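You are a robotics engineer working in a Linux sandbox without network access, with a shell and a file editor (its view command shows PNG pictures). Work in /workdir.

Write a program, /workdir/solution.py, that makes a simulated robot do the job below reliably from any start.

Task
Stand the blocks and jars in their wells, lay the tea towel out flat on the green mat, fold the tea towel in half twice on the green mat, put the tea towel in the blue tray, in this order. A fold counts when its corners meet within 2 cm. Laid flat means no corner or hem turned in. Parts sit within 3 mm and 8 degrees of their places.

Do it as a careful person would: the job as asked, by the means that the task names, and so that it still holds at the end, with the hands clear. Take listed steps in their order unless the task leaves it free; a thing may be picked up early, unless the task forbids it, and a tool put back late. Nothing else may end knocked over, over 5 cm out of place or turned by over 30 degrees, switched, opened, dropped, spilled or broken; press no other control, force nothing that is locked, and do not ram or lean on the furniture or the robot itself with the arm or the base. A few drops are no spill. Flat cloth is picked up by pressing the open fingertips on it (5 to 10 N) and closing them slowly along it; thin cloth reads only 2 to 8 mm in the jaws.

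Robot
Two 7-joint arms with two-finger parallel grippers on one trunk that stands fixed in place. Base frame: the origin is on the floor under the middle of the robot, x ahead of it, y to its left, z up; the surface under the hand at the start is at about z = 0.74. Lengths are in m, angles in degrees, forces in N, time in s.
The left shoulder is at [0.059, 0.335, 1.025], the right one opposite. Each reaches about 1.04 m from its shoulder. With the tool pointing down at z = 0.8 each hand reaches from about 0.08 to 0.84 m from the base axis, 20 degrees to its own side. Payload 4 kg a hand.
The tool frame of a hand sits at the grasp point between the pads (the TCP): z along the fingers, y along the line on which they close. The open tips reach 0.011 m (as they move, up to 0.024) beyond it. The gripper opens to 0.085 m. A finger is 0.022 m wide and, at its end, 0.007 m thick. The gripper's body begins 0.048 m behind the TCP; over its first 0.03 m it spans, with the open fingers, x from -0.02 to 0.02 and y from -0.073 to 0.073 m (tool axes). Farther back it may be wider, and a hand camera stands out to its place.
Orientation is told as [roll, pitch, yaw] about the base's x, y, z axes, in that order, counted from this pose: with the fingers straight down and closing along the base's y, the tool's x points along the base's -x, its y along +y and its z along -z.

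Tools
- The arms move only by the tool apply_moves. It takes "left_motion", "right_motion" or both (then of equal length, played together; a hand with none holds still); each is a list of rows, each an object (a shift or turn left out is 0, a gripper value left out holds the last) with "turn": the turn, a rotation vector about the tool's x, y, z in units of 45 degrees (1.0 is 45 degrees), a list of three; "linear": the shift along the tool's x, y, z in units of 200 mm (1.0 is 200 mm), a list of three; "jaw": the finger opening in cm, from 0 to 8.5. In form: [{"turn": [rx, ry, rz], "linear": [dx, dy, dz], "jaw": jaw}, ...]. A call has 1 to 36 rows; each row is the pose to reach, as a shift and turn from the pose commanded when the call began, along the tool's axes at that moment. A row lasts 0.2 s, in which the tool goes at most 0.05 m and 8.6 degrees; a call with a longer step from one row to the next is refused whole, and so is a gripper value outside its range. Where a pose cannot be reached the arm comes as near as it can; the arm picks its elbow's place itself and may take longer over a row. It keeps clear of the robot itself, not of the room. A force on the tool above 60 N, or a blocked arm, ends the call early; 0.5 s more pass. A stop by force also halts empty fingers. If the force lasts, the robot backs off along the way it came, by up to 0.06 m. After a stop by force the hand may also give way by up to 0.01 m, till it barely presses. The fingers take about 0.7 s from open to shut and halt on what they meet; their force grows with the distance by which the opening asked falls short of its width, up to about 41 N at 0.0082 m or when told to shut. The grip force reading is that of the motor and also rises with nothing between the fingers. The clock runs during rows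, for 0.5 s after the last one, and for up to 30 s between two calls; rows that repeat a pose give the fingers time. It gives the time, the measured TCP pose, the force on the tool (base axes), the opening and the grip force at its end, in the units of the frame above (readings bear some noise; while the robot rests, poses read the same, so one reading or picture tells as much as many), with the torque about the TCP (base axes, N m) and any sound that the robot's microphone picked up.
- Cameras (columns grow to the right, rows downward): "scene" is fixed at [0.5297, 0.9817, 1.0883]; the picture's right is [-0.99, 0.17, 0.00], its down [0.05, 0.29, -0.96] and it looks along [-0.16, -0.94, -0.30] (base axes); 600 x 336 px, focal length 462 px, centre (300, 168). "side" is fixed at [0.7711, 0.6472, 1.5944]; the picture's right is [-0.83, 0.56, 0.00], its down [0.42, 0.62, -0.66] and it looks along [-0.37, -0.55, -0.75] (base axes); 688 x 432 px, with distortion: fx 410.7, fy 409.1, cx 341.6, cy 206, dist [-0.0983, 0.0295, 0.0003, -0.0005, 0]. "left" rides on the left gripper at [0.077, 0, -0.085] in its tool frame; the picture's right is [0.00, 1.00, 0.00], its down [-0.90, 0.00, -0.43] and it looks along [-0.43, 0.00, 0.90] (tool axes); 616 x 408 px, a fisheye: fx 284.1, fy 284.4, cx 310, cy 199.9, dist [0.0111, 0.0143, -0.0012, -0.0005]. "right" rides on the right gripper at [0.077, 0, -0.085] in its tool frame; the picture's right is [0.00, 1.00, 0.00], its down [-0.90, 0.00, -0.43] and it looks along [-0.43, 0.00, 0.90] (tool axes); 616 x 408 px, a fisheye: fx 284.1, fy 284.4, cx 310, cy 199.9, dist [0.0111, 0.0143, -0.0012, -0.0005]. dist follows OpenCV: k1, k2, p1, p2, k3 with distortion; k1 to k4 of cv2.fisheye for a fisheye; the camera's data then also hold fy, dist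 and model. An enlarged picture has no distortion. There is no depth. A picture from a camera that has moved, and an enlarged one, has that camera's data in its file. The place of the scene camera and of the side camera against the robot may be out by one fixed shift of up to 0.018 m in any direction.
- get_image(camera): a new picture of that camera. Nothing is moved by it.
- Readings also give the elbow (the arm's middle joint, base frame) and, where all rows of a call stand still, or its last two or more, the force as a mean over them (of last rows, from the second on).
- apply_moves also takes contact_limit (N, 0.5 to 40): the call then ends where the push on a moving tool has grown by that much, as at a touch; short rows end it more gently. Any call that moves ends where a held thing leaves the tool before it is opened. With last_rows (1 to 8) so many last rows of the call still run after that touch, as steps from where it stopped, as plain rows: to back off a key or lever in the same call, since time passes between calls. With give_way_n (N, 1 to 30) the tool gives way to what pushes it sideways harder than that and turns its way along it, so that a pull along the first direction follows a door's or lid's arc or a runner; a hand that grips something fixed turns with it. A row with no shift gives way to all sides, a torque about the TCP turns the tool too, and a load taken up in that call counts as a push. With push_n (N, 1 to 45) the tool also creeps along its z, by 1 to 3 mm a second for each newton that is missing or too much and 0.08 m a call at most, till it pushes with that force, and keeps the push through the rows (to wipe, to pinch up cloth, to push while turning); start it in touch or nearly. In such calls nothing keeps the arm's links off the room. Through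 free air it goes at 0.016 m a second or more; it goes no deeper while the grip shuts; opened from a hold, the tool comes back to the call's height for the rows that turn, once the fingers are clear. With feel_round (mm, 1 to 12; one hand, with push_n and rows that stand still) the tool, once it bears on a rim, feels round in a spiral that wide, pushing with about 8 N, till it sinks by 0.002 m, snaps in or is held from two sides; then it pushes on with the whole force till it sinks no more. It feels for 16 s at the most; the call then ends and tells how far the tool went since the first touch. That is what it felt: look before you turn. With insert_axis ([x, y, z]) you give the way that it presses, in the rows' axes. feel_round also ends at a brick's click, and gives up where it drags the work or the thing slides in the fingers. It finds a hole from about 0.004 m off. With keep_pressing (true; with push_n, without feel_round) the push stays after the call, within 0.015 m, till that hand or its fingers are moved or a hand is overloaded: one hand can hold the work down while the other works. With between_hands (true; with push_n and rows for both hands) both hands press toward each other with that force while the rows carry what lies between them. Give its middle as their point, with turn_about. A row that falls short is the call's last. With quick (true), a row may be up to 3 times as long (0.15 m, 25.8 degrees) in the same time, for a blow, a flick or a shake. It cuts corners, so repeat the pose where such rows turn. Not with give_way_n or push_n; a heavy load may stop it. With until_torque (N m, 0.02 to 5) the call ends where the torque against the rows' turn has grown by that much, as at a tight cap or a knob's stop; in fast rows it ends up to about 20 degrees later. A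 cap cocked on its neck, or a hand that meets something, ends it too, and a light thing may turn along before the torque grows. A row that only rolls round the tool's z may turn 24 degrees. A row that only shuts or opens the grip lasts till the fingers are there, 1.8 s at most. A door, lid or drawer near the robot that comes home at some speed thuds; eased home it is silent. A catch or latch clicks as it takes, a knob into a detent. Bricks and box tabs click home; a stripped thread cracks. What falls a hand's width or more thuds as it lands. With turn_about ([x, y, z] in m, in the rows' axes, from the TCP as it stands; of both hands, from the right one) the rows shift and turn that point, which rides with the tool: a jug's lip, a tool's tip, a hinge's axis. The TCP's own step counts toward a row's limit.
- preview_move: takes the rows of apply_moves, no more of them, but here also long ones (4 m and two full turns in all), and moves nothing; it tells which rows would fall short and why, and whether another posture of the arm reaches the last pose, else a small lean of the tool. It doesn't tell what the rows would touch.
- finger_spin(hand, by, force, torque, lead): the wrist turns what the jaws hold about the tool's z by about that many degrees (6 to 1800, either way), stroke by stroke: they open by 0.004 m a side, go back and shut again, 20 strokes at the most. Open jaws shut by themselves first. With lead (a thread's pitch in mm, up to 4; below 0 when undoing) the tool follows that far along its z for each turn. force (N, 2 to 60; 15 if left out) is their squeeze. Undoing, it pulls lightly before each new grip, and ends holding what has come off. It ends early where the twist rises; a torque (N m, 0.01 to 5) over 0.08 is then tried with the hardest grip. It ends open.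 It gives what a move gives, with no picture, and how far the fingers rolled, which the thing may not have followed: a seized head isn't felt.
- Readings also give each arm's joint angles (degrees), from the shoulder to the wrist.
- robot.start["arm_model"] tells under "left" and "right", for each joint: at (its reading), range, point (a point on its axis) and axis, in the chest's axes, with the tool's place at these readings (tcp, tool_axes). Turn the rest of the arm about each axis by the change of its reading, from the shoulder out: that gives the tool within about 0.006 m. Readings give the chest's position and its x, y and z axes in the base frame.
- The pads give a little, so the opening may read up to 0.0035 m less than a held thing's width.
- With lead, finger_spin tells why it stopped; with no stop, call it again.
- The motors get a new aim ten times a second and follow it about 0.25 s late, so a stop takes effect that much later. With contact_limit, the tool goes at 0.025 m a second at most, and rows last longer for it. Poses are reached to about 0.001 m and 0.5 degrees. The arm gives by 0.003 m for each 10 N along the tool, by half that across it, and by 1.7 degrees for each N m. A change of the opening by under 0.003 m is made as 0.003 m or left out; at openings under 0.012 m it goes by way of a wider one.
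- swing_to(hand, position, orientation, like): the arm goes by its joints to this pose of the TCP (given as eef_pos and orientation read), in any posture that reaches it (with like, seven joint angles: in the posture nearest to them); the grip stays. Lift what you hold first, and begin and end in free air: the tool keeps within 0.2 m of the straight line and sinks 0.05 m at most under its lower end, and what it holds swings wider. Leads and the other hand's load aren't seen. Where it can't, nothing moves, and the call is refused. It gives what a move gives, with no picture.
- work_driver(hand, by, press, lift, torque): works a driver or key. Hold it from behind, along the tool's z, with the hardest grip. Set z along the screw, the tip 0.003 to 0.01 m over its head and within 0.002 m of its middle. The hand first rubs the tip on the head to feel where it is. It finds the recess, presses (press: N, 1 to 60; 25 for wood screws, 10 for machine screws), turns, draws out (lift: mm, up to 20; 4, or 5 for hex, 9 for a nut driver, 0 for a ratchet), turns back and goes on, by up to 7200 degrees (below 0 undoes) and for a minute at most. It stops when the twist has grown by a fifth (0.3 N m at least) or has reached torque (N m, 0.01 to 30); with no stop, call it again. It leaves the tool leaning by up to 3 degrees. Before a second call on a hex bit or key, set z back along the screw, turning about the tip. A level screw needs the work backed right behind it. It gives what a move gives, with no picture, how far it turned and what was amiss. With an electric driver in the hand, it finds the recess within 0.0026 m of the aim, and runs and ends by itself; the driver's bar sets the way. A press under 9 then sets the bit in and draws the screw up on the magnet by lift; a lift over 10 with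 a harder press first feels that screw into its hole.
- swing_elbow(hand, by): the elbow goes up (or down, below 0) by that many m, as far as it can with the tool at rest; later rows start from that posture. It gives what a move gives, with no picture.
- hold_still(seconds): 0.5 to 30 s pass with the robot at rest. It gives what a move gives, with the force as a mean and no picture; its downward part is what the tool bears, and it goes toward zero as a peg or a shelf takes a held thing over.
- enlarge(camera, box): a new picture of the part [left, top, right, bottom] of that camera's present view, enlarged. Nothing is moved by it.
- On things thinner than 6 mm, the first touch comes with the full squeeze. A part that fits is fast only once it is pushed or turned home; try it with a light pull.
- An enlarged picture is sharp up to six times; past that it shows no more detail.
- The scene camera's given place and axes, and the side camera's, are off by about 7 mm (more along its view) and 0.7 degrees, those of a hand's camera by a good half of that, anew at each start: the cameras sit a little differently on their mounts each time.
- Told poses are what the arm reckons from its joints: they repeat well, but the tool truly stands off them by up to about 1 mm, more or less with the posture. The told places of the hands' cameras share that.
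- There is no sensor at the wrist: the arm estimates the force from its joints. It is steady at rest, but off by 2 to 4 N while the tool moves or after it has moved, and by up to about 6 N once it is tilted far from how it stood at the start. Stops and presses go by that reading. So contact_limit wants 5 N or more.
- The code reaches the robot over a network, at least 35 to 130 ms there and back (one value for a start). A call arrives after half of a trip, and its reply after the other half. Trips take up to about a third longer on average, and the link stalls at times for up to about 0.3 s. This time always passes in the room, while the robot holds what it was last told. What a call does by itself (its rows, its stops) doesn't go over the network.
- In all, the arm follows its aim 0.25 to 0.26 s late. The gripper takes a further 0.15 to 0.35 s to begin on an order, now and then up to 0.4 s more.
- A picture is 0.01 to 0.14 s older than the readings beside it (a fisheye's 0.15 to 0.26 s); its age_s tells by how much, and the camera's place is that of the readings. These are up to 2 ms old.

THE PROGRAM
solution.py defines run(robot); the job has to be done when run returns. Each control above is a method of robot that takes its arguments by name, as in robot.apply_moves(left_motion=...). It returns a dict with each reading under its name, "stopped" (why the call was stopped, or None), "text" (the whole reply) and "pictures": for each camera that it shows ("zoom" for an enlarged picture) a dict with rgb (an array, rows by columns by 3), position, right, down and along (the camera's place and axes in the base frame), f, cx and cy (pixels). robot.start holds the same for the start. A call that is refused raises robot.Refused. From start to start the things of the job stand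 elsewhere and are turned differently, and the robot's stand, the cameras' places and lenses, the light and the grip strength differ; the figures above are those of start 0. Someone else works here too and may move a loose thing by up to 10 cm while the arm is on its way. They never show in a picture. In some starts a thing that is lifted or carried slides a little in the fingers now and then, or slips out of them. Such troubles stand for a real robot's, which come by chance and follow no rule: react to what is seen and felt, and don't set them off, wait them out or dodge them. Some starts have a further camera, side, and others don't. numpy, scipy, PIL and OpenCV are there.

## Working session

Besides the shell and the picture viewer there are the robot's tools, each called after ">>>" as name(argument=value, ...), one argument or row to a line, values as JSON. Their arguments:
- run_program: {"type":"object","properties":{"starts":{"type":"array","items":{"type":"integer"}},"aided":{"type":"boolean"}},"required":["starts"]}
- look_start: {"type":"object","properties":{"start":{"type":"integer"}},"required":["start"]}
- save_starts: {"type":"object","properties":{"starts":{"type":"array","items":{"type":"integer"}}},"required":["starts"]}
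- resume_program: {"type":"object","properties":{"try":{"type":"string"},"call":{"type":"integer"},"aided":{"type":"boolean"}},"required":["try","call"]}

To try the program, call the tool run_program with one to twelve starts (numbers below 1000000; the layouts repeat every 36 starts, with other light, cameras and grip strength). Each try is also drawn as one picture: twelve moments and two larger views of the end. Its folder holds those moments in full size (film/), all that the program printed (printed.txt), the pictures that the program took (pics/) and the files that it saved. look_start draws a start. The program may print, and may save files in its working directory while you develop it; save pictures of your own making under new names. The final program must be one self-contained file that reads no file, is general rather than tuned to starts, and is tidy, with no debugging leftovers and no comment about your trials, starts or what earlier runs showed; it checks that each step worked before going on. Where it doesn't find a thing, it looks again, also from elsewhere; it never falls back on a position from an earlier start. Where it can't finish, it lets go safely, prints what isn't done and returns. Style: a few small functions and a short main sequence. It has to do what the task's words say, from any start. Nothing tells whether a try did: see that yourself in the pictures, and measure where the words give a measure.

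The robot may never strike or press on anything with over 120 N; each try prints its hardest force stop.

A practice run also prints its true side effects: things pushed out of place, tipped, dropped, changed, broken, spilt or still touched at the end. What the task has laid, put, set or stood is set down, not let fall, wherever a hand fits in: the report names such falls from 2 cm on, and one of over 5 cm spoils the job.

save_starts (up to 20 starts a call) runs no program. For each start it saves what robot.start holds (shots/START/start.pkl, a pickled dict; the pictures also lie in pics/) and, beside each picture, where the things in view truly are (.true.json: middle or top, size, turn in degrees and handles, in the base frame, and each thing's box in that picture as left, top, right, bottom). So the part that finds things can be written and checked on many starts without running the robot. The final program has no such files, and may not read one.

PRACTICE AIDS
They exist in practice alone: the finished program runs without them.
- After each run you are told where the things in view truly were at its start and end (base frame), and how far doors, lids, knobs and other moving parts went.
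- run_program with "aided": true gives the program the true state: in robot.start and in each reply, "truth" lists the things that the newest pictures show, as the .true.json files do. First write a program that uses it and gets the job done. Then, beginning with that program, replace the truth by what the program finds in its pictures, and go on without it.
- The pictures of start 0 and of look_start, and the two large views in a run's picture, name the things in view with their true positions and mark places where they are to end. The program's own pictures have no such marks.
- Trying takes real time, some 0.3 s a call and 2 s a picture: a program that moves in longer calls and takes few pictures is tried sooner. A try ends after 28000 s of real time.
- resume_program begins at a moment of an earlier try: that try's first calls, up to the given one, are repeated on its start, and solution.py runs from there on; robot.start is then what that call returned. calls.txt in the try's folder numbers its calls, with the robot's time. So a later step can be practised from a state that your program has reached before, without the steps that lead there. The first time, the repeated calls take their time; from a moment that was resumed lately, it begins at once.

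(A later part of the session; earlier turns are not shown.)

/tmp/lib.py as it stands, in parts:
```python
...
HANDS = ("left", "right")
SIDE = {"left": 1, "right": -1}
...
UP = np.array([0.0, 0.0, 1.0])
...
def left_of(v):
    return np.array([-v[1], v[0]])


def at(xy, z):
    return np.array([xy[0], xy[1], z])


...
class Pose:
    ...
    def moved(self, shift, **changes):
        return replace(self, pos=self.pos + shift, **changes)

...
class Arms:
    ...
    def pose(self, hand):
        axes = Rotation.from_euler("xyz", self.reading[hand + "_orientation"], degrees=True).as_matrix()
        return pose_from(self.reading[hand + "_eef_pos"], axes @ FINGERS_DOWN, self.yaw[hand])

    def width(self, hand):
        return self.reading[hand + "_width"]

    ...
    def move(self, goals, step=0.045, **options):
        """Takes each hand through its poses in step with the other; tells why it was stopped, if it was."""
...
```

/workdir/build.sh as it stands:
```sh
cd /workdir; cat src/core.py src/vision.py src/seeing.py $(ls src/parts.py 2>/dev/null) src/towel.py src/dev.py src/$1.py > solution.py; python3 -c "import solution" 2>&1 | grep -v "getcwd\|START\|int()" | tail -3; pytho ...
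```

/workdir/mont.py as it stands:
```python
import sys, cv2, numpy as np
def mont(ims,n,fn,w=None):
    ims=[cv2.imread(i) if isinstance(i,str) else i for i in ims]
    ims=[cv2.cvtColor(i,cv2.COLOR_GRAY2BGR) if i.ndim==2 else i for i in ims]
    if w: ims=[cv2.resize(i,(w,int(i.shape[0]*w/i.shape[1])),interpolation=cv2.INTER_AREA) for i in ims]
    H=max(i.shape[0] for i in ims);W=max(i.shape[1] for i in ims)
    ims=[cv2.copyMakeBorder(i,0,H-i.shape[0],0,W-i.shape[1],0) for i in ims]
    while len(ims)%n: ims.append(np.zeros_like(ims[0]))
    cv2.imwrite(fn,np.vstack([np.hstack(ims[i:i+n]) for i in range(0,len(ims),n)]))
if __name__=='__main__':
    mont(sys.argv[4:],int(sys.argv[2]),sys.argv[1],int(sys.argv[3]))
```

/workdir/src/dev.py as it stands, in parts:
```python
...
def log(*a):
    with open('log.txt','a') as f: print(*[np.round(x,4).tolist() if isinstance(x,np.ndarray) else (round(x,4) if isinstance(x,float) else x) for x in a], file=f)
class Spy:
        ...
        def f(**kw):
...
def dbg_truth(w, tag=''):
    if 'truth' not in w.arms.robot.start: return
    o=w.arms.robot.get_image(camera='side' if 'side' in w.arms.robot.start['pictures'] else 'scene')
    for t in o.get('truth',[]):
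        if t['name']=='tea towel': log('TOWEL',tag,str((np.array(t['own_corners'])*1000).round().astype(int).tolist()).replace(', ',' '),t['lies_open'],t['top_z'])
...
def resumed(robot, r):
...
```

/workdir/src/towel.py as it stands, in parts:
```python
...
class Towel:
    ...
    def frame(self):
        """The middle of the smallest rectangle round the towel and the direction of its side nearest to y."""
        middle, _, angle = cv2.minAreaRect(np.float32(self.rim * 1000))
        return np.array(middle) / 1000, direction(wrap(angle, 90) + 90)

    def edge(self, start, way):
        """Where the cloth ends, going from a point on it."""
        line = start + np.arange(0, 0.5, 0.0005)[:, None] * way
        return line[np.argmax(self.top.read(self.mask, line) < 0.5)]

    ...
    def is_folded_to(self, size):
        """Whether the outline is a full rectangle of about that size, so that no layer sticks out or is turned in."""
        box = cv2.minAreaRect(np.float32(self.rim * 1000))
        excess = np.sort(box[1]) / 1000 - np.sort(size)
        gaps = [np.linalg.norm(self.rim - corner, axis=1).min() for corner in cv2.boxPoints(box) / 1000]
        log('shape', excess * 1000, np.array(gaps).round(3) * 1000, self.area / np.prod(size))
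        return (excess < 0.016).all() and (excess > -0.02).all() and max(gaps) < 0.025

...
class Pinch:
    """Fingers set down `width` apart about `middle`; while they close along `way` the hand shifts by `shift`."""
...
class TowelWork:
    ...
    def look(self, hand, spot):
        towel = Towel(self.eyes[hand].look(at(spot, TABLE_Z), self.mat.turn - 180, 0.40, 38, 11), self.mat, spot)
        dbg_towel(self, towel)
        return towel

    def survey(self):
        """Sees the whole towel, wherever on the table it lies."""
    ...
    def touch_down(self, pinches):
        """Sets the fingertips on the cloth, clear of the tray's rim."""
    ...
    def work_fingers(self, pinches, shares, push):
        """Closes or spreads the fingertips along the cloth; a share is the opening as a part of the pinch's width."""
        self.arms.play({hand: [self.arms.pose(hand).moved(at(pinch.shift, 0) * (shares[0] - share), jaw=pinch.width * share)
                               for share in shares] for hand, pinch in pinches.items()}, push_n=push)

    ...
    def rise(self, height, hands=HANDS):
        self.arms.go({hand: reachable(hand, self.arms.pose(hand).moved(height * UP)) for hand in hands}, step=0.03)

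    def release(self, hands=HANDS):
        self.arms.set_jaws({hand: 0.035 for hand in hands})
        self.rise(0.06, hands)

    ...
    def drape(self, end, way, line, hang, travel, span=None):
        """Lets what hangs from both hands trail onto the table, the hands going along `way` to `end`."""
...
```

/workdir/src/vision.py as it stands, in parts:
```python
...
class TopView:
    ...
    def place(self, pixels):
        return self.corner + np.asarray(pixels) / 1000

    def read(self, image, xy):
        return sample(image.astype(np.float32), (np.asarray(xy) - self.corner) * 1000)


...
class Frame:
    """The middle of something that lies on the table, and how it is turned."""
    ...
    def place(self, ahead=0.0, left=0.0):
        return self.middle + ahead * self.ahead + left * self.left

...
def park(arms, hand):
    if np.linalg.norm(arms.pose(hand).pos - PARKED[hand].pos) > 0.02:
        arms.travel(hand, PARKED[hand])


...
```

View /workdir/v/m.png

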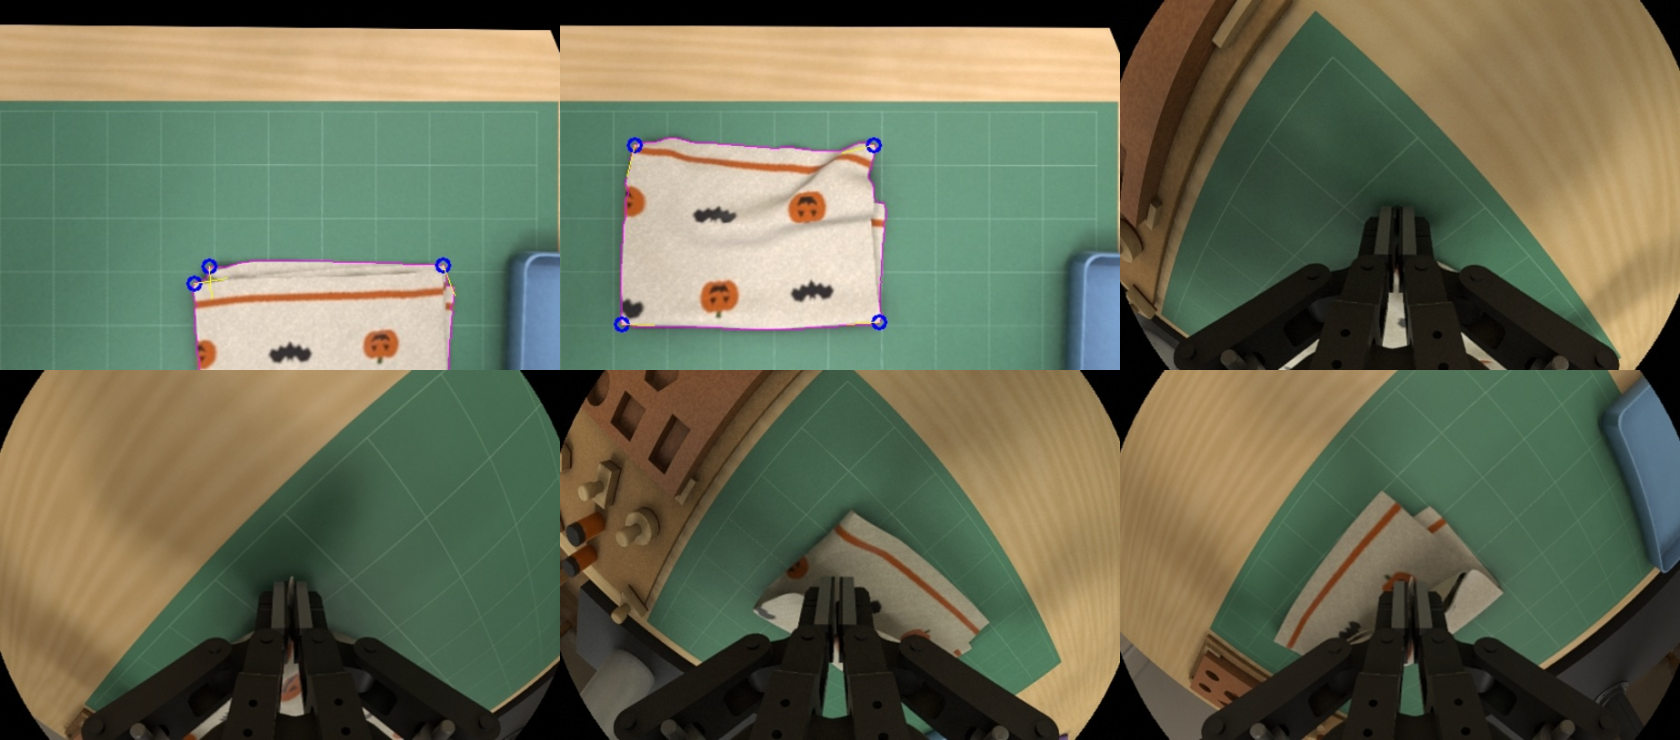

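```bash
cd /workdir; cat > src/e13.py <<'EOF'
import re
RUN=int(os.path.basename(os.getcwd())[:3])
START=int(os.getcwd().split('start')[-1])
def corners(w):
    o=w.arms.robot.get_image(camera='left')
    for cam in ('left','scene'):
        t=[t for t in w.arms.robot.get_image(camera=cam)['truth'] if t['name']=='tea towel']
        if t: return np.array(t[0]['own_corners'])*1000
def test(self,towel):
    middle, line = towel.frame(); near = left_of(line)
    for push,w,steps,hold,inset in ((15,.055,16,1,.016),(25,.055,16,1,.016),(4,.055,16,1,.016),(15,.036,11,1,.016),(10,.036,11,2,.016),(10,.045,14,1,.006),(10,.045,3,1,.006)):
        pinches={}
        for hand, yaw in (("left", -90), ("right", -270)):
            spot = towel.edge(middle, SIDE[hand] * line) - inset * SIDE[hand] * line
            spot = (towel.edge(spot, near) + towel.edge(spot, -near)) / 2
            pinches[hand] = Pinch(spot, near, yaw, width=w)
        c0=corners(self); self.touch_down(pinches); sh=np.repeat(np.linspace(1, 0, steps + 1),hold)
        self.work_fingers(pinches, (1,1,1,*sh, 0), push); c1=corners(self)
        log(push,w,steps,hold,inset,'widths', self.arms.width('left'), self.arms.width('right'),'dx',(c1-c0)[:,0].round(),'dy',(c1-c0)[:,1].round(),'x',c0[:,0].round())
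        self.work_fingers(pinches, np.linspace(0,1,steps+1), push); self.rise(0.06)
        ends={h:Pinch(pinches[h].middle,near,pinches[h].yaw,width=0.02) for h in HANDS}
def run(robot):
    try:
        arms,eyes,mat=resumed(robot,'028_start%d'%START)
        w=TowelWork.__new__(TowelWork); w.arms,w.eyes,w.mat,w.bed,w.square=arms,eyes,mat,mat,{}
        t=eval(re.search(r'TRAY (\[.*?\]) (\S+)',open('/workdir/runs/028_start%d/log.txt'%START).read()).expand(r'(\1,\2)')); w.tray=Frame(np.array(t[0]),t[1])
        towel=w.survey(); test(w,towel); w.survey()
    except Exception as e:
        import traceback; log(traceback.format_exc()[-700:])
EOF
./build.sh e13 >/dev/null
```

```text
(no output)
```

>>> resume_program(
  try="028_start143",
  call=154,
  aided=true,
)

```text
start 143: the program ran to its end; ended at 367 s after 18 calls; force stops 0; side effects: none; picture: runs/031_start143/film.png
truly, at the start (base frame, m): round printing block middle [0.368, 0.385, 0.769], turned -90.0 degrees; square printing block middle [0.254, 0.523, 0.769], turned 44.0 degrees; oblong printing block middle [0.373, 0.445, 0.769], turned -82.0 degrees; three-sided printing block middle [0.26, 0.367, 0.769], turned -54.0 degrees; six-sided printing block middle [0.346, 0.531, 0.769], turned -37.0 degrees; ink jar middle [0.318, 0.445, 0.77], turned -90.0 degrees; ink jar middle [0.265, 0.445, 0.77], turned -90.0 degrees; tea towel middle [0.393, 0.086, 0.759], its own corners [[0.43, -0.038, 0.741], [0.459, 0.115, 0.741], [0.321, 0.17, 0.741], [0.36, -0.006, 0.744]], 27% lying open; green mat top [0.403, 0.07, 0.74], turned -90.0 degrees; linen tray top [0.337, -0.287, 0.744], turned -92.0 degrees; printing block holder middle [0.498, 0.445, 0.758], turned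 -90.0 degrees; printing set board middle [0.413, 0.445, 0.748], turned -90.0 degrees; blue tray middle [0.337, -0.287, 0.755], turned -92.0 degrees
truly, at the end (base frame, m): round printing block middle [0.368, 0.385, 0.769], turned -90.0 degrees; square printing block middle [0.254, 0.523, 0.769], turned 44.0 degrees; oblong printing block middle [0.373, 0.445, 0.769], turned -82.0 degrees; three-sided printing block middle [0.26, 0.368, 0.769], turned -54.0 degrees; six-sided printing block middle [0.346, 0.531, 0.769], turned -37.0 degrees; ink jar middle [0.318, 0.445, 0.77], turned -90.0 degrees; ink jar middle [0.265, 0.445, 0.77], turned -90.0 degrees; tea towel middle [0.403, 0.141, 0.743], its own corners [[0.56, 0.034, 0.742], [0.555, 0.035, 0.741], [0.248, 0.032, 0.741], [0.262, 0.026, 0.741]], 49% lying open; green mat top [0.403, 0.07, 0.74], turned -90.0 degrees; linen tray top [0.337, -0.287, 0.744], turned -92.0 degrees; printing set board middle [0.413, 0.445, 0.748], turned -90.0 degrees; printing block holder middle [0.498, 0.445, 0.758], turned -90.0 degrees; blue tray middle [0.337, -0.287, 0.755], turned -92.0 degrees
```

```bash
cd /workdir; grep -v "^#" runs/031_*/log.txt | cut -c1-220
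```

```text
SEE 5 area 0.52 tips [0.9, 0.5, 0.5, 1.15] motifs 9 hems [] 
TOWEL [[561 30 741] [553 31 741] [236 36 741] [244 29 741]] 0.51 0.755 | 01 8 23 10 12 317 30 317
15 0.055 16 1 0.016 widths 0.0451 0.0473 dx [-4.0, -4.0, 8.0, 8.0] dy [0.0, 1.0, -2.0, -1.0] x [561.0, 553.0, 236.0, 244.0]
olution.py", line 1811, in test
    self.work_fingers(pinches, np.linspace(0,1,steps+1), push); self.rise(0.06)
                                                                ~~~~~~~~~^^^^^^
  File "solution.py", line 1415, in rise
    self.arms.go({hand: reachable(hand, self.arms.pose(hand).moved(height * UP)) for hand in hands}, step=0.03)
    ~~~~~~~~~~~~^^^^^^^^^^^^^^^^^^^^^^^^^^^^^^^^^^^^^^^^^^^^^^^^^^^^^^^^^^^^^^^^^^^^^^^^^^^^^^^^^^^^^^^^^^^^^^^
  File "solution.py", line 219, in go
    raise Trouble(f"the arm did not arrive ({stopped})")
<run_path>.Trouble: the arm did not arrive (stopped in row 3 (left hand): the held thing left the tool; the commanded pose is now the measured one)
```

```bash
cd /workdir; sed -i 's/for push,w,steps,hold,inset in .*/for push,w,steps,hold,inset in ((10,.055,16,1,.016),(7,.055,16,1,.016),(4,.055,16,1,.016),(10,.036,11,1,.016),(7,.036,11,2,.016),(8,.045,14,1,.006),(8,.045,3,1,.006)):/; s/np.linspace(0,1,steps+1), push); self.rise(0.06)/np.linspace(0,1,steps+1), 5); [self.arms.move({h:replace(self.arms.pose(h),pos=at(self.arms.pose(h).pos,0.82)) for h in HANDS}) for _ in range(2)]/' src/e13.py; ./build.sh e13 >/dev/null; grep "^#" runs/031_*/log.txt | tail -6 | cut -c1-260
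```

```text
# 13 mv 4s 351.5 l [0.3977 0.2444 0.7621] [0.1 -0.2 -90.0] F[1.1 0.3 2.2] w0.0552 g0 e[0.3 0.27 1.37] | r [0.3982 0.0436 0.7622] [0.0 -0.1 90.0] F[-0.6 -0.2 5.3] w0.0557 g1 e[0.26 -0.1 1.32]  
# 14 mv 12s 353.9 l [0.3988 0.2435 0.7636] [0.2 -0.5 -90.0] F[0.7 0.8 5.3] w0.0451 g2 e[0.3 0.28 1.37] | r [0.3998 0.0453 0.764] [-0.1 -0.2 90.1] F[-0.5 -0.1 2.5] w0.0473 g0 e[0.26 -0.1 1.32] stopped in row 7 (right hand): the held thing left the tool; the com
# 15 get_image 2s    
# 16 get_image 2s    
# 17 mv 62s 366.1 l [0.3997 0.2434 0.7604] [0.3 -0.8 -90.2] F[0.6 0.4 13.0] w0.0568 g3 e[0.3 0.28 1.37] | r [0.4021 0.0473 0.759] [-0.3 -0.7 89.9] F[0.0 0.5 13.5] w0.0583 g4 e[0.27 -0.1 1.31]  
# 18 mv 7s 367.3 l [0.3996 0.2433 0.8068] [0.1 -0.7 -90.2] F[0.4 0.8 0.8] w0.0548 g0 e[0.26 0.28 1.39] | r [0.4 0.0458 0.8035] [-0.1 -0.4 89.9] F[-1.5 0.9 0.0] w0.0543 g0 e[0.25 -0.12 1.34] stopped in row 3 (left hand): the held thing left the tool; the comman
```

>>> resume_program(
  try="028_start143",
  call=154,
  aided=true,
)

```text
start 143: the program ran to its end; ended at 535 s after 121 calls; force stops 0; side effects: none; picture: runs/032_start143/film.png
truly, at the start (base frame, m): round printing block middle [0.368, 0.385, 0.769], turned -90.0 degrees; square printing block middle [0.254, 0.523, 0.769], turned 44.0 degrees; oblong printing block middle [0.373, 0.445, 0.769], turned -82.0 degrees; three-sided printing block middle [0.26, 0.367, 0.769], turned -54.0 degrees; six-sided printing block middle [0.346, 0.531, 0.769], turned -37.0 degrees; ink jar middle [0.318, 0.445, 0.77], turned -90.0 degrees; ink jar middle [0.265, 0.445, 0.77], turned -90.0 degrees; tea towel middle [0.393, 0.086, 0.759], its own corners [[0.43, -0.038, 0.741],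 [0.459, 0.115, 0.741], [0.321, 0.17, 0.741], [0.36, -0.006, 0.744]], 27% lying open; green mat top [0.403, 0.07, 0.74], turned -90.0 degrees; linen tray top [0.337, -0.287, 0.744], turned -92.0 degrees; printing block holder middle [0.498, 0.445, 0.758], turned -90.0 degrees; printing set board middle [0.413, 0.445, 0.748], turned -90.0 degrees; blue tray middle [0.337, -0.287, 0.755], turned -92.0 degrees
truly, at the end (base frame, m): round printing block middle [0.368, 0.385, 0.769], turned -90.0 degrees; square printing block middle [0.254, 0.523, 0.769], turned 44.0 degrees; oblong printing block middle [0.373, 0.445, 0.769], turned -82.0 degrees; three-sided printing block middle [0.26, 0.368, 0.769], turned -54.0 degrees; six-sided printing block middle [0.346, 0.531, 0.769], turned -37.0 degrees; ink jar middle [0.318, 0.445, 0.77], turned -90.0 degrees; ink jar middle [0.265, 0.445, 0.77], turned -90.0 degrees; tea towel middle [0.401, 0.138, 0.743], its own corners [[0.554, 0.031, 0.743], [0.555, 0.031, 0.741], [0.245, 0.032, 0.741], [0.254, 0.028, 0.741]], 49% lying open; green mat top [0.403, 0.07, 0.74], turned -90.0 degrees; linen tray top [0.337, -0.287, 0.744], turned -92.0 degrees; blue tray middle [0.337, -0.287, 0.755], turned -92.0 degrees
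```

```bash
cd /workdir; grep -v "^#" runs/032_*/log.txt | cut -c1-220
```

```text
SEE 5 area 0.52 tips [0.9, 0.5, 0.5, 1.15] motifs 9 hems [] 
TOWEL [[561 30 741] [553 31 741] [236 36 741] [244 29 741]] 0.51 0.755 | 01 8 23 10 12 317 30 317
10 0.055 16 1 0.016 widths 0.004 0.004 dx [-23.0, -20.0, 22.0, 28.0] dy [-3.0, -1.0, -3.0, -3.0] x [561.0, 553.0, 236.0, 244.0]
7 0.055 16 1 0.016 widths 0.0033 0.0117 dx [-17.0, -16.0, 19.0, 20.0] dy [5.0, 2.0, -2.0, 0.0] x [556.0, 553.0, 239.0, 253.0]
4 0.055 16 1 0.016 widths 0.0029 0.0108 dx [-17.0, -16.0, 17.0, 18.0] dy [1.0, 1.0, -1.0, -1.0] x [555.0, 553.0, 239.0, 254.0]
10 0.036 11 1 0.016 widths 0.0029 0.0048 dx [-11.0, -12.0, 14.0, 11.0] dy [-2.0, -2.0, -3.0, -2.0] x [553.0, 552.0, 238.0, 254.0]
7 0.036 11 2 0.016 widths 0.0035 0.0024 dx [-8.0, -2.0, 13.0, 13.0] dy [0.0, 3.0, -2.0, -2.0] x [549.0, 548.0, 236.0, 249.0]
8 0.045 14 1 0.006 widths 0.0029 0.0029 dx [-9.0, -13.0, 13.0, 11.0] dy [1.0, -1.0, -3.0, -2.0] x [546.0, 551.0, 238.0, 251.0]
8 0.045 3 1 0.006 widths 0.0029 0.0024 dx [-12.0, -12.0, 14.0, 11.0] dy [0.0, 0.0, -6.0, -4.0] x [553.0, 554.0, 245.0, 256.0]
SEE 121 area 0.49 tips [0.75, 0.5, 0.5, 1.15] motifs 9 hems [] 
TOWEL [[554 31 743] [555 31 741] [245 32 741] [254 28 741]] 0.49 0.755 | 01 2 23 9 12 310 30 300
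```

```bash
cd /workdir; cat > src/e12.py <<'EOF'
import re
RUN=int(os.path.basename(os.getcwd())[:3])
START=int(os.getcwd().split('start')[-1])
TABLE={33:dict(push=4,steps=16,w=0.055,i=0.016,ic=0.016,b=0.003),34:dict(push=5,steps=20,w=0.07,i=0.013,ic=0.008,b=0.003),35:dict(push=5,steps=13,w=0.042,i=0.011,ic=0.006,b=0.003),36:dict(push=5,steps=24,w=0.084,i=0.02,ic=0.012,b=0.003)}
VAR=TABLE[RUN]
def mid(self,towel):
    middle, line = towel.frame(); near = left_of(line); pinches={}; cs='left' if self.mat.middle[1]<0.1 else 'right'
    for hand, yaw in (("left", -90), ("right", -270)):
        spot = towel.edge(middle, SIDE[hand] * line) - VAR['ic' if hand==cs else 'i'] * SIDE[hand] * line
        probe=spot-0.015*SIDE[hand]*line
        spot = spot+((towel.edge(probe, near) + towel.edge(probe, -near)) / 2-probe) - VAR['b'] * near
        pinches[hand] = Pinch(spot, near, yaw, width=VAR['w'])
    self.touch_down(pinches)
    self.work_fingers(pinches, (1,1, *np.linspace(1, 0, VAR['steps'] + 1), 0), VAR['push'])
    if self.arms.reading['stopped']: log('STOP'); self.work_fingers(pinches, np.linspace(self.arms.width('left')/VAR['w'], 0, VAR['steps']), VAR['push'])
    log('widths', self.arms.width('left'), self.arms.width('right')); dbg_truth(self,'pinched')
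    self.rise(0.17); dbg_truth(self,'hang')
    cv2.imwrite('s.jpg',self.arms.robot.enlarge(camera='scene',box=[200,60,480,260])['pictures']['zoom']['rgb'][...,::-1])
    end = self.mat.place(-0.11, np.clip(-self.mat.middle[1], -0.05, 0.05))
    self.drape(end, -self.mat.ahead, self.mat.left, 0.145, 0.23); dbg_truth(self,'down')
    self.release()
def run(robot):
    log(VAR)
    try:
        arms,eyes,mat=resumed(robot,'028_start%d'%START)
        w=TowelWork.__new__(TowelWork); w.arms,w.eyes,w.mat,w.bed,w.square=arms,eyes,mat,mat,{}
        t=eval(re.search(r'TRAY (\[.*?\]) (\S+)',open('/workdir/runs/028_start%d/log.txt'%START).read()).expand(r'(\1,\2)')); w.tray=Frame(np.array(t[0]),t[1])
        towel=w.survey(); mid(w,towel); w.survey().is_folded_to((0.228,0.158))
    except Exception as e:
        import traceback; log(traceback.format_exc()[-700:])
EOF
./build.sh e12 >/dev/null
```

```text
(no output)
```

>>> resume_program(
  try="028_start143",
  call=154,
  aided=true,
)

```text
start 143: the program ran to its end; ended at 387 s after 28 calls; force stops 0; side effects: none; picture: runs/033_start143/film.png
truly, at the start (base frame, m): round printing block middle [0.368, 0.385, 0.769], turned -90.0 degrees; square printing block middle [0.254, 0.523, 0.769], turned 44.0 degrees; oblong printing block middle [0.373, 0.445, 0.769], turned -82.0 degrees; three-sided printing block middle [0.26, 0.367, 0.769], turned -54.0 degrees; six-sided printing block middle [0.346, 0.531, 0.769], turned -37.0 degrees; ink jar middle [0.318, 0.445, 0.77], turned -90.0 degrees; ink jar middle [0.265, 0.445, 0.77], turned -90.0 degrees; tea towel middle [0.393, 0.086, 0.759], its own corners [[0.43, -0.038, 0.741], [0.459, 0.115, 0.741], [0.321, 0.17, 0.741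], [0.36, -0.006, 0.744]], 27% lying open; green mat top [0.403, 0.07, 0.74], turned -90.0 degrees; linen tray top [0.337, -0.287, 0.744], turned -92.0 degrees; printing block holder middle [0.498, 0.445, 0.758], turned -90.0 degrees; printing set board middle [0.413, 0.445, 0.748], turned -90.0 degrees; blue tray middle [0.337, -0.287, 0.755], turned -92.0 degrees
truly, at the end (base frame, m): round printing block middle [0.368, 0.385, 0.769], turned -90.0 degrees; square printing block middle [0.254, 0.523, 0.769], turned 44.0 degrees; oblong printing block middle [0.373, 0.445, 0.769], turned -82.0 degrees; three-sided printing block middle [0.26, 0.368, 0.769], turned -54.0 degrees; six-sided printing block middle [0.346, 0.531, 0.769], turned -37.0 degrees; ink jar middle [0.318, 0.445, 0.77], turned -90.0 degrees; ink jar middle [0.265, 0.445, 0.77], turned -90.0 degrees; tea towel middle [0.353, 0.02, 0.744], its own corners [[0.432, -0.084, 0.743], [0.436, -0.079, 0.742], [0.434, -0.09, 0.741], [0.407, -0.101, 0.744]], 26% lying open; green mat top [0.403, 0.07, 0.74], turned -90.0 degrees; linen tray top [0.337, -0.287, 0.744], turned -92.0 degrees; blue tray middle [0.337, -0.287, 0.755], turned -92.0 degrees
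```

>>> resume_program(
  try="028_start143",
  call=154,
  aided=true,
)

```text
start 143: the program ran to its end; ended at 391 s after 28 calls; force stops 0; side effects: none; picture: runs/034_start143/film.png
truly, at the start (base frame, m): round printing block middle [0.368, 0.385, 0.769], turned -90.0 degrees; square printing block middle [0.254, 0.523, 0.769], turned 44.0 degrees; oblong printing block middle [0.373, 0.445, 0.769], turned -82.0 degrees; three-sided printing block middle [0.26, 0.367, 0.769], turned -54.0 degrees; six-sided printing block middle [0.346, 0.531, 0.769], turned -37.0 degrees; ink jar middle [0.318, 0.445, 0.77], turned -90.0 degrees; ink jar middle [0.265, 0.445, 0.77], turned -90.0 degrees; tea towel middle [0.393, 0.086, 0.759], its own corners [[0.43, -0.038, 0.741], [0.459, 0.115, 0.741], [0.321, 0.17, 0.741], [0.36, -0.006, 0.744]], 27% lying open; green mat top [0.403, 0.07, 0.74], turned -90.0 degrees; linen tray top [0.337, -0.287, 0.744], turned -92.0 degrees; printing block holder middle [0.498, 0.445, 0.758], turned -90.0 degrees; printing set board middle [0.413, 0.445, 0.748], turned -90.0 degrees; blue tray middle [0.337, -0.287, 0.755], turned -92.0 degrees
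truly, at the end (base frame, m): round printing block middle [0.368, 0.385, 0.769], turned -90.0 degrees; square printing block middle [0.254, 0.523, 0.769], turned 44.0 degrees; oblong printing block middle [0.373, 0.445, 0.769], turned -82.0 degrees; three-sided printing block middle [0.26, 0.368, 0.769], turned -54.0 degrees; six-sided printing block middle [0.346, 0.531, 0.769], turned -37.0 degrees; ink jar middle [0.318, 0.445, 0.77], turned -90.0 degrees; ink jar middle [0.265, 0.445, 0.77], turned -90.0 degrees; tea towel middle [0.35, 0.012, 0.745], its own corners [[0.421, -0.099, 0.744], [0.418, -0.098, 0.743], [0.446, -0.086, 0.741], [0.402, -0.108, 0.745]], 28% lying open; green mat top [0.403, 0.07, 0.74], turned -90.0 degrees; linen tray top [0.337, -0.287, 0.744], turned -92.0 degrees; blue tray middle [0.337, -0.287, 0.755], turned -92.0 degrees
```

>>> resume_program(
  try="028_start143",
  call=154,
  aided=true,
)

```text
start 143: the program ran to its end; ended at 390 s after 29 calls; force stops 0; side effects: none; picture: runs/035_start143/film.png
truly, at the start (base frame, m): round printing block middle [0.368, 0.385, 0.769], turned -90.0 degrees; square printing block middle [0.254, 0.523, 0.769], turned 44.0 degrees; oblong printing block middle [0.373, 0.445, 0.769], turned -82.0 degrees; three-sided printing block middle [0.26, 0.367, 0.769], turned -54.0 degrees; six-sided printing block middle [0.346, 0.531, 0.769], turned -37.0 degrees; ink jar middle [0.318, 0.445, 0.77], turned -90.0 degrees; ink jar middle [0.265, 0.445, 0.77], turned -90.0 degrees; tea towel middle [0.393, 0.086, 0.759], its own corners [[0.43, -0.038, 0.741], [0.459, 0.115, 0.741], [0.321, 0.17, 0.741], [0.36, -0.006, 0.744]], 27% lying open; green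 mat top [0.403, 0.07, 0.74], turned -90.0 degrees; linen tray top [0.337, -0.287, 0.744], turned -92.0 degrees; printing block holder middle [0.498, 0.445, 0.758], turned -90.0 degrees; printing set board middle [0.413, 0.445, 0.748], turned -90.0 degrees; blue tray middle [0.337, -0.287, 0.755], turned -92.0 degrees
truly, at the end (base frame, m): round printing block middle [0.368, 0.385, 0.769], turned -90.0 degrees; square printing block middle [0.254, 0.523, 0.769], turned 44.0 degrees; oblong printing block middle [0.373, 0.445, 0.769], turned -82.0 degrees; three-sided printing block middle [0.26, 0.368, 0.769], turned -54.0 degrees; six-sided printing block middle [0.346, 0.531, 0.769], turned -37.0 degrees; ink jar middle [0.318, 0.445, 0.77], turned -90.0 degrees; ink jar middle [0.265, 0.445, 0.77], turned -90.0 degrees; tea towel middle [0.396, 0.031, 0.747], its own corners [[0.418, -0.149, 0.741], [0.545, 0.014, 0.741], [0.236, 0.048, 0.741], [0.414, -0.143, 0.744]], 43% lying open; green mat top [0.403, 0.07, 0.74], turned -90.0 degrees; linen tray top [0.337, -0.287, 0.744], turned -92.0 degrees; blue tray middle [0.337, -0.287, 0.755], turned -92.0 degrees
```

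>>> resume_program(
  try="028_start143",
  call=154,
  aided=true,
)

```text
start 143: the program ran to its end; ended at 395 s after 28 calls; force stops 0; side effects: none; picture: runs/036_start143/film.png
truly, at the start (base frame, m): round printing block middle [0.368, 0.385, 0.769], turned -90.0 degrees; square printing block middle [0.254, 0.523, 0.769], turned 44.0 degrees; oblong printing block middle [0.373, 0.445, 0.769], turned -82.0 degrees; three-sided printing block middle [0.26, 0.367, 0.769], turned -54.0 degrees; six-sided printing block middle [0.346, 0.531, 0.769], turned -37.0 degrees; ink jar middle [0.318, 0.445, 0.77], turned -90.0 degrees; ink jar middle [0.265, 0.445, 0.77], turned -90.0 degrees; tea towel middle [0.393, 0.086, 0.759], its own corners [[0.43, -0.038, 0.741], [0.459, 0.115, 0.741], [0.321, 0.17, 0.741], [0.36, -0.006, 0.744]], 27% lying open; green mat top [0.403, 0.07, 0.74], turned -90.0 degrees; linen tray top [0.337, -0.287, 0.744], turned -92.0 degrees; printing block holder middle [0.498, 0.445, 0.758], turned -90.0 degrees; printing set board middle [0.413, 0.445, 0.748], turned -90.0 degrees; blue tray middle [0.337, -0.287, 0.755], turned -92.0 degrees
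truly, at the end (base frame, m): round printing block middle [0.368, 0.385, 0.769], turned -90.0 degrees; square printing block middle [0.254, 0.523, 0.769], turned 44.0 degrees; oblong printing block middle [0.373, 0.445, 0.769], turned -82.0 degrees; three-sided printing block middle [0.26, 0.368, 0.769], turned -54.0 degrees; six-sided printing block middle [0.346, 0.531, 0.769], turned -37.0 degrees; ink jar middle [0.318, 0.445, 0.77], turned -90.0 degrees; ink jar middle [0.265, 0.445, 0.77], turned -90.0 degrees; tea towel middle [0.345, 0.015, 0.744], its own corners [[0.425, -0.09, 0.743], [0.422, -0.09, 0.741], [0.448, -0.072, 0.741], [0.409, -0.096, 0.744]], 27% lying open; green mat top [0.403, 0.07, 0.74], turned -90.0 degrees; linen tray top [0.337, -0.287, 0.744], turned -92.0 degrees; blue tray middle [0.337, -0.287, 0.755], turned -92.0 degrees
```

```bash
cd /workdir; for r in 033 034 035 036; do grep -v "^#" runs/${r}_*/log.txt | sed 2,3d | grep -v SEE | cut -c1-170; done; python3 - <<'EOF'
import glob,cv2,numpy as np
from mont import mont
R=('033','034','035','036')
ims=[cv2.imread(sorted(glob.glob(f'runs/{r}_*/t*.jpg'))[-1])[330:600,230:608] for r in R]
ims+=[cv2.resize(cv2.imread(f'runs/{r}_start143/s.jpg'),(378,270)) for r in R]
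mont(ims,4,'v/m.png',420)
EOF
```

```text
{'push': 4, 'steps': 16, 'w': 0.055, 'i': 0.016, 'ic': 0.016, 'b': 0.003}
widths 0.0048 0.0064
TOWEL pinched [[541 34 742] [534 34 741] [258 33 741] [270 27 741]] 0.44 0.764
TOWEL hang [[399 44 771] [396 46 764] [375 35 766] [382 27 784]] 0.07 0.929
TOWEL down [[432 -85 743] [436 -80 742] [434 -91 741] [407 -101 743]] 0.25 0.768
TOWEL [[432 -84 743] [436 -79 742] [434 -90 741] [407 -101 744]] 0.26 0.763 | 01 6 23 29 12 11 30 30
shape [14.0, 19.0] [8.0, 12.0, 17.0, 14.0] 1.1062
{'push': 5, 'steps': 20, 'w': 0.07, 'i': 0.013, 'ic': 0.008, 'b': 0.003}
widths 0.0108 0.0035
TOWEL pinched [[530 28 742] [528 30 741] [259 37 741] [277 28 741]] 0.43 0.772
TOWEL hang [[400 29 785] [398 32 784] [391 41 750] [403 22 791]] 0.07 0.94
TOWEL down [[421 -99 743] [419 -98 742] [446 -86 741] [402 -108 745]] 0.26 0.779
TOWEL [[421 -99 744] [418 -98 743] [446 -86 741] [402 -108 745]] 0.28 0.768 | 01 3 23 49 12 30 30 21
shape [32.6991, 12.302] [1.0, 25.0, 27.0, 12.0] 1.1504
{'push': 5, 'steps': 13, 'w': 0.042, 'i': 0.011, 'ic': 0.006, 'b': 0.003}
STOP
widths 0.0033 0.0033
TOWEL pinched [[544 28 741] [547 33 741] [244 40 741] [261 32 741]] 0.47 0.762
TOWEL hang [[390 5 777] [547 33 741] [244 40 741] [417 16 779]] 0.39 0.925
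TOWEL down [[418 -149 741] [545 14 741] [237 46 741] [413 -142 743]] 0.43 0.781
TOWEL [[418 -149 741] [545 14 741] [236 48 741] [414 -143 744]] 0.43 0.781 | 01 206 23 261 12 310 30 7
shape [153.3726, 88.3239] [74.0, 85.0, 22.0, 68.0] 1.7244
{'push': 5, 'steps': 24, 'w': 0.084, 'i': 0.02, 'ic': 0.012, 'b': 0.003}
widths 0.0077 0.004
TOWEL pinched [[530 33 742] [529 35 741] [256 43 741] [277 31 741]] 0.42 0.775
TOWEL hang [[400 33 785] [398 35 783] [380 53 753] [392 33 786]] 0.06 0.942
TOWEL down [[421 -94 742] [420 -93 741] [447 -75 741] [407 -98 743]] 0.24 0.781
TOWEL [[425 -90 743] [422 -90 741] [448 -72 741] [409 -96 744]] 0.27 0.766 | 01 3 23 45 12 31 30 17
shape [31.5884, 9.0389] [8.0, 2.0, 23.0, 26.0] 1.1342
```

View /workdir/v/m.png

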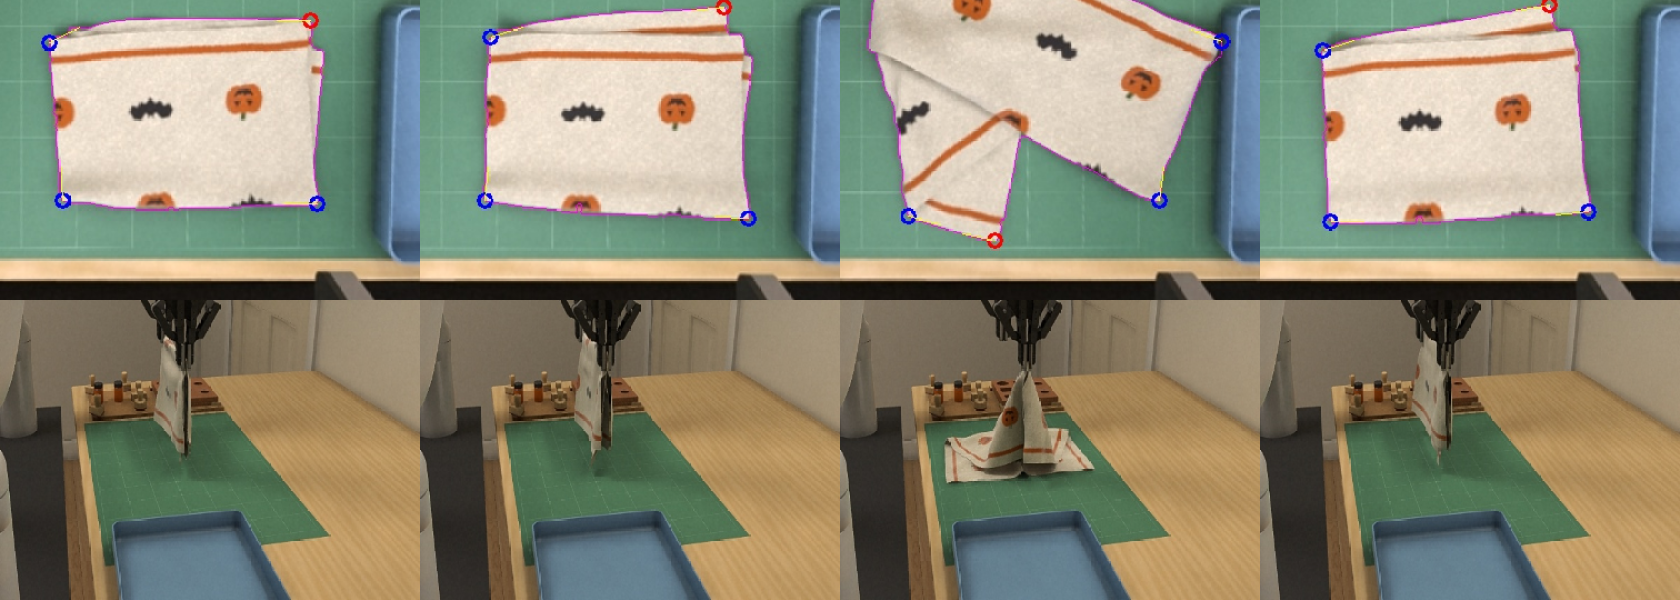

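```bash
cd /workdir; for s in 109 115 125 139 140 141 143; do grep -B3 "== FOLD1" runs/028_start$s/log.txt | grep TOWEL; done; cat > src/e13.py <<'EOF'
import re
RUN=int(os.path.basename(os.getcwd())[:3])
START=int(os.getcwd().split('start')[-1])
def corners(w):
    for cam in ('right','scene'):
        t=[t for t in w.arms.robot.get_image(camera=cam)['truth'] if t['name']=='tea towel']
        if t: return np.array(t[0]['own_corners'])*1000
# end(+1 far), outer finger's inner face from the edge (+ = on the cloth), width, pinned share, tilt, push, inset from hem
T={37:((1,.006,.048,1,0,7,.011),(-1,-.003,.048,1,4,7,.011),(1,-.003,.06,1,3,7,.013),(-1,.006,.06,0,0,7,.013),(1,.006,.07,0,0,6,.013),(-1,-.003,.07,0.5,3,6,.013)),
   38:((1,-.003,.048,1,4,7,.011),(-1,.006,.048,1,0,7,.011),(1,.006,.06,0,0,7,.013),(-1,-.003,.06,1,3,7,.013),(1,-.003,.07,0.5,3,6,.013),(-1,.006,.07,0,0,6,.013))}
def test(self):
    h='right'; A=self.arms; park(A,'left'); spot=self.mat.middle
    for k,(end,gap,w,pin,tilt,push,ins) in enumerate(T[RUN]):
        towel=self.look(h,spot); middle,line=towel.frame(); side=left_of(line)*end
        corner=towel.rim[np.argmin(towel.rim@(line+side))]
        p=Pinch(corner+(w/2+gap)*line+ins*side,line,shift=line*w/2*pin,width=w); pinches={h:p}
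        c0=corners(self); self.touch_down(pinches)
        if tilt: A.move({h:A.pose(h).moved(0.002*UP,lean=line*tilt)})
        n=int(w/0.0035)
        for _ in range(3):
            s0=min(1,A.width(h)/w); self.work_fingers(pinches,(s0,s0,*np.linspace(s0,0,n+1),0),push)
            if not A.reading['stopped']: break
        c1=corners(self); wd=A.width(h); low=A.pose(h); A.move({h:low.moved(0.05*UP)},step=0.015); c2=corners(self)
        cv2.imwrite('g%d.jpg'%k,A.robot.enlarge(camera=h,box=[200,130,420,350])['pictures']['zoom']['rgb'][...,::-1])
        i=[0,1] if end>0 else [3,2]; f=lambda c:str(c.round().astype(int).tolist()).replace(', ',' ')
        log((end,gap,w,pin,tilt,push),'w',wd,A.width(h),'before',f(c0[i]-at(corner*1000,740)),'pinched',f(c1[i]-at(low.pos*1000,740)),'lifted',f(c2[i]-at(low.pos*1000,740)))
        A.move({h:low},step=0.015); self.work_fingers(pinches,np.linspace(0,1,n+1),4); [A.move({h:replace(A.pose(h),pos=at(A.pose(h).pos,0.82))}) for _ in range(2)]
    self.look(h,spot)
def run(robot):
    try:
        arms,eyes,mat=resumed(robot,'028_start%d'%START)
        w=TowelWork.__new__(TowelWork); w.arms,w.eyes,w.mat,w.bed,w.square=arms,eyes,mat,mat,{}
        t=eval(re.search(r'TRAY (\[.*?\]) (\S+)',open('/workdir/runs/028_start%d/log.txt'%START).read()).expand(r'(\1,\2)')); w.tray=Frame(np.array(t[0]),t[1])
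        test(w)
    except Exception as e:
        import traceback; log(traceback.format_exc()[-700:])
EOF
./build.sh e13 >/dev/null
```

```text
TOWEL [[564 203 741] [554 208 742] [238 206 742] [247 206 741]] 0.52 0.753 | 01 11 23 9 12 316 30 317
TOWEL [[660 169 741] [656 173 741] [339 174 743] [344 167 741]] 0.51 0.753 | 01 5 23 8 12 317 30 316
TOWEL [[561 201 741] [555 208 745] [239 204 742] [247 204 741]] 0.51 0.755 | 01 10 23 8 12 316 30 314
TOWEL [[660 -12 742] [650 -7 741] [336 -4 741] [342 -12 741]] 0.51 0.755 | 01 11 23 10 12 314 30 318
TOWEL [[658 202 742] [654 209 742] [337 208 743] [342 206 741]] 0.51 0.754 | 01 8 23 5 12 317 30 316
TOWEL [[664 -11 742] [657 -8 741] [340 -7 745] [348 -12 745]] 0.51 0.755 | 01 7 23 9 12 317 30 316
TOWEL [[561 30 741] [553 31 741] [236 36 741] [244 29 741]] 0.51 0.755 | 01 8 23 10 12 317 30 317
```

>>> resume_program(
  try="028_start143",
  call=154,
  aided=true,
)

```text
start 143: the program ran to its end; ended at 511 s after 118 calls; force stops 0; side effects: none; picture: runs/037_start143/film.png
truly, at the start (base frame, m): round printing block middle [0.368, 0.385, 0.769], turned -90.0 degrees; square printing block middle [0.254, 0.523, 0.769], turned 44.0 degrees; oblong printing block middle [0.373, 0.445, 0.769], turned -82.0 degrees; three-sided printing block middle [0.26, 0.367, 0.769], turned -54.0 degrees; six-sided printing block middle [0.346, 0.531, 0.769], turned -37.0 degrees; ink jar middle [0.318, 0.445, 0.77], turned -90.0 degrees; ink jar middle [0.265, 0.445, 0.77], turned -90.0 degrees; tea towel middle [0.393, 0.086, 0.759], its own corners [[0.43, -0.038, 0.741], [0.459, 0.115, 0.741], [0.321, 0.17, 0.741], [0.36, -0.006, 0.744]], 27% lying open; green mat top [0.403, 0.07, 0.74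], turned -90.0 degrees; linen tray top [0.337, -0.287, 0.744], turned -92.0 degrees; printing block holder middle [0.498, 0.445, 0.758], turned -90.0 degrees; printing set board middle [0.413, 0.445, 0.748], turned -90.0 degrees; blue tray middle [0.337, -0.287, 0.755], turned -92.0 degrees
truly, at the end (base frame, m): round printing block middle [0.368, 0.385, 0.769], turned -90.0 degrees; square printing block middle [0.254, 0.523, 0.769], turned 44.0 degrees; oblong printing block middle [0.373, 0.445, 0.769], turned -82.0 degrees; three-sided printing block middle [0.26, 0.368, 0.769], turned -54.0 degrees; six-sided printing block middle [0.346, 0.531, 0.769], turned -37.0 degrees; ink jar middle [0.318, 0.445, 0.77], turned -90.0 degrees; ink jar middle [0.265, 0.445, 0.77], turned -90.0 degrees; tea towel middle [0.395, 0.108, 0.745], its own corners [[0.567, 0.038, 0.741], [0.55, 0.07, 0.741], [0.264, 0.028, 0.741], [0.303, 0.028, 0.759]], 47% lying open; green mat top [0.403, 0.07, 0.74], turned -90.0 degrees; linen tray top [0.337, -0.287, 0.744], turned -92.0 degrees; printing block holder middle [0.498, 0.445, 0.758], turned -90.0 degrees; printing set board middle [0.413, 0.445, 0.748], turned -90.0 degrees
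```

>>> resume_program(
  try="028_start143",
  call=154,
  aided=true,
)

```text
start 143: the program ran to its end; ended at 504 s after 118 calls; force stops 0; side effects: none; picture: runs/038_start143/film.png
truly, at the start (base frame, m): round printing block middle [0.368, 0.385, 0.769], turned -90.0 degrees; square printing block middle [0.254, 0.523, 0.769], turned 44.0 degrees; oblong printing block middle [0.373, 0.445, 0.769], turned -82.0 degrees; three-sided printing block middle [0.26, 0.367, 0.769], turned -54.0 degrees; six-sided printing block middle [0.346, 0.531, 0.769], turned -37.0 degrees; ink jar middle [0.318, 0.445, 0.77], turned -90.0 degrees; ink jar middle [0.265, 0.445, 0.77], turned -90.0 degrees; tea towel middle [0.393, 0.086, 0.759], its own corners [[0.43, -0.038, 0.741], [0.459, 0.115, 0.741], [0.321, 0.17, 0.741], [0.36, -0.006, 0.744]], 27% lying open; green mat top [0.403, 0.07, 0.74], turned -90.0 degrees; linen tray top [0.337, -0.287, 0.744], turned -92.0 degrees; printing block holder middle [0.498, 0.445, 0.758], turned -90.0 degrees; printing set board middle [0.413, 0.445, 0.748], turned -90.0 degrees; blue tray middle [0.337, -0.287, 0.755], turned -92.0 degrees
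truly, at the end (base frame, m): round printing block middle [0.368, 0.385, 0.769], turned -90.0 degrees; square printing block middle [0.254, 0.523, 0.769], turned 44.0 degrees; oblong printing block middle [0.373, 0.445, 0.769], turned -82.0 degrees; three-sided printing block middle [0.26, 0.368, 0.769], turned -54.0 degrees; six-sided printing block middle [0.346, 0.531, 0.769], turned -37.0 degrees; ink jar middle [0.318, 0.445, 0.77], turned -90.0 degrees; ink jar middle [0.265, 0.445, 0.77], turned -90.0 degrees; tea towel middle [0.396, 0.115, 0.744], its own corners [[0.56, 0.027, 0.741], [0.555, 0.04, 0.746], [0.251, 0.014, 0.743], [0.251, 0.028, 0.744]], 48% lying open; green mat top [0.403, 0.07, 0.74], turned -90.0 degrees; linen tray top [0.337, -0.287, 0.744], turned -92.0 degrees; printing block holder middle [0.498, 0.445, 0.758], turned -90.0 degrees; printing set board middle [0.413, 0.445, 0.748], turned -90.0 degrees
```

```bash
cd /workdir; for r in 037 038; do grep -v "^#" runs/${r}_*/log.txt | grep -v "SEE\|TOWEL" | cut -c1-200; done; python3 mont.py v/m.png 6 300 runs/037_*/g?.jpg runs/038_*/g?.jpg
```

```text
(1, 0.006, 0.048, 1, 0, 7) w 0.0029 0.0029 before [[1 -1 1] [-7 0 1]] pinched [[13 -12 1] [5 -12 0]] lifted [[10 -9 37] [6 -35 1]]
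(-1, -0.003, 0.048, 1, 4, 7) w 0.0024 0.0024 before [[12 -7 1] [0 -1 1]] pinched [[0 -11 1] [-9 -6 1]] lifted [[1 -4 35] [-17 -24 1]]
(1, -0.003, 0.06, 1, 3, 7) w 0.004 0.0035 before [[0 -2 2] [-1 0 1]] pinched [[15 2 13] [10 2 2]] lifted [[13 2 59] [8 2 48]]
(-1, 0.006, 0.06, 0, 0, 7) w 0.0103 0.0103 before [[15 0 3] [1 -1 1]] pinched [[3 -16 2] [-10 -18 1]] lifted [[2 2 33] [-1 -47 1]]
(1, 0.006, 0.07, 0, 0, 6) w 0.004 0.004 before [[0 -2 1] [-3 13 2]] pinched [[17 -10 1] [13 -13 0]] lifted [[16 -8 38] [7 -2 21]]
(-1, -0.003, 0.07, 0.5, 3, 6) w 0.0033 0.0033 before [[12 47 3] [2 -1 1]] pinched [[28 6 13] [-8 0 1]] lifted [[25 6 61] [-9 -1 49]]
(1, -0.003, 0.048, 1, 4, 7) w 0.0044 0.0044 before [[1 -1 1] [-7 0 1]] pinched [[8 1 10] [1 2 1]] lifted [[6 1 56] [-1 2 47]]
(-1, 0.006, 0.048, 1, 0, 7) w 0.004 0.004 before [[14 -8 1] [2 -1 1]] pinched [[3 -17 2] [-10 -16 1]] lifted [[3 -8 36] [-10 -7 33]]
(1, 0.006, 0.06, 0, 0, 7) w 0.0044 0.004 before [[0 -1 2] [2 14 1]] pinched [[15 0 5] [7 0 8]] lifted [[14 0 52] [6 0 54]]
(-1, -0.003, 0.06, 1, 3, 7) w 0.0121 0.0117 before [[2 -2 1] [-6 8 1]] pinched [[-13 -3 3] [-11 2 12]] lifted [[-14 -2 50] [-20 -22 15]]
(1, -0.003, 0.07, 0.5, 3, 6) w 0.0044 0.0044 before [[2 0 1] [1 16 3]] pinched [[14 1 4] [5 1 15]] lifted [[13 1 51] [4 1 62]]
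(-1, 0.006, 0.07, 0, 0, 6) w 0.0035 0.0035 before [[12 27 3] [4 0 7]] pinched [[-2 0 4] [-8 -15 1]] lifted [[-2 0 51] [-7 -10 36]]
```

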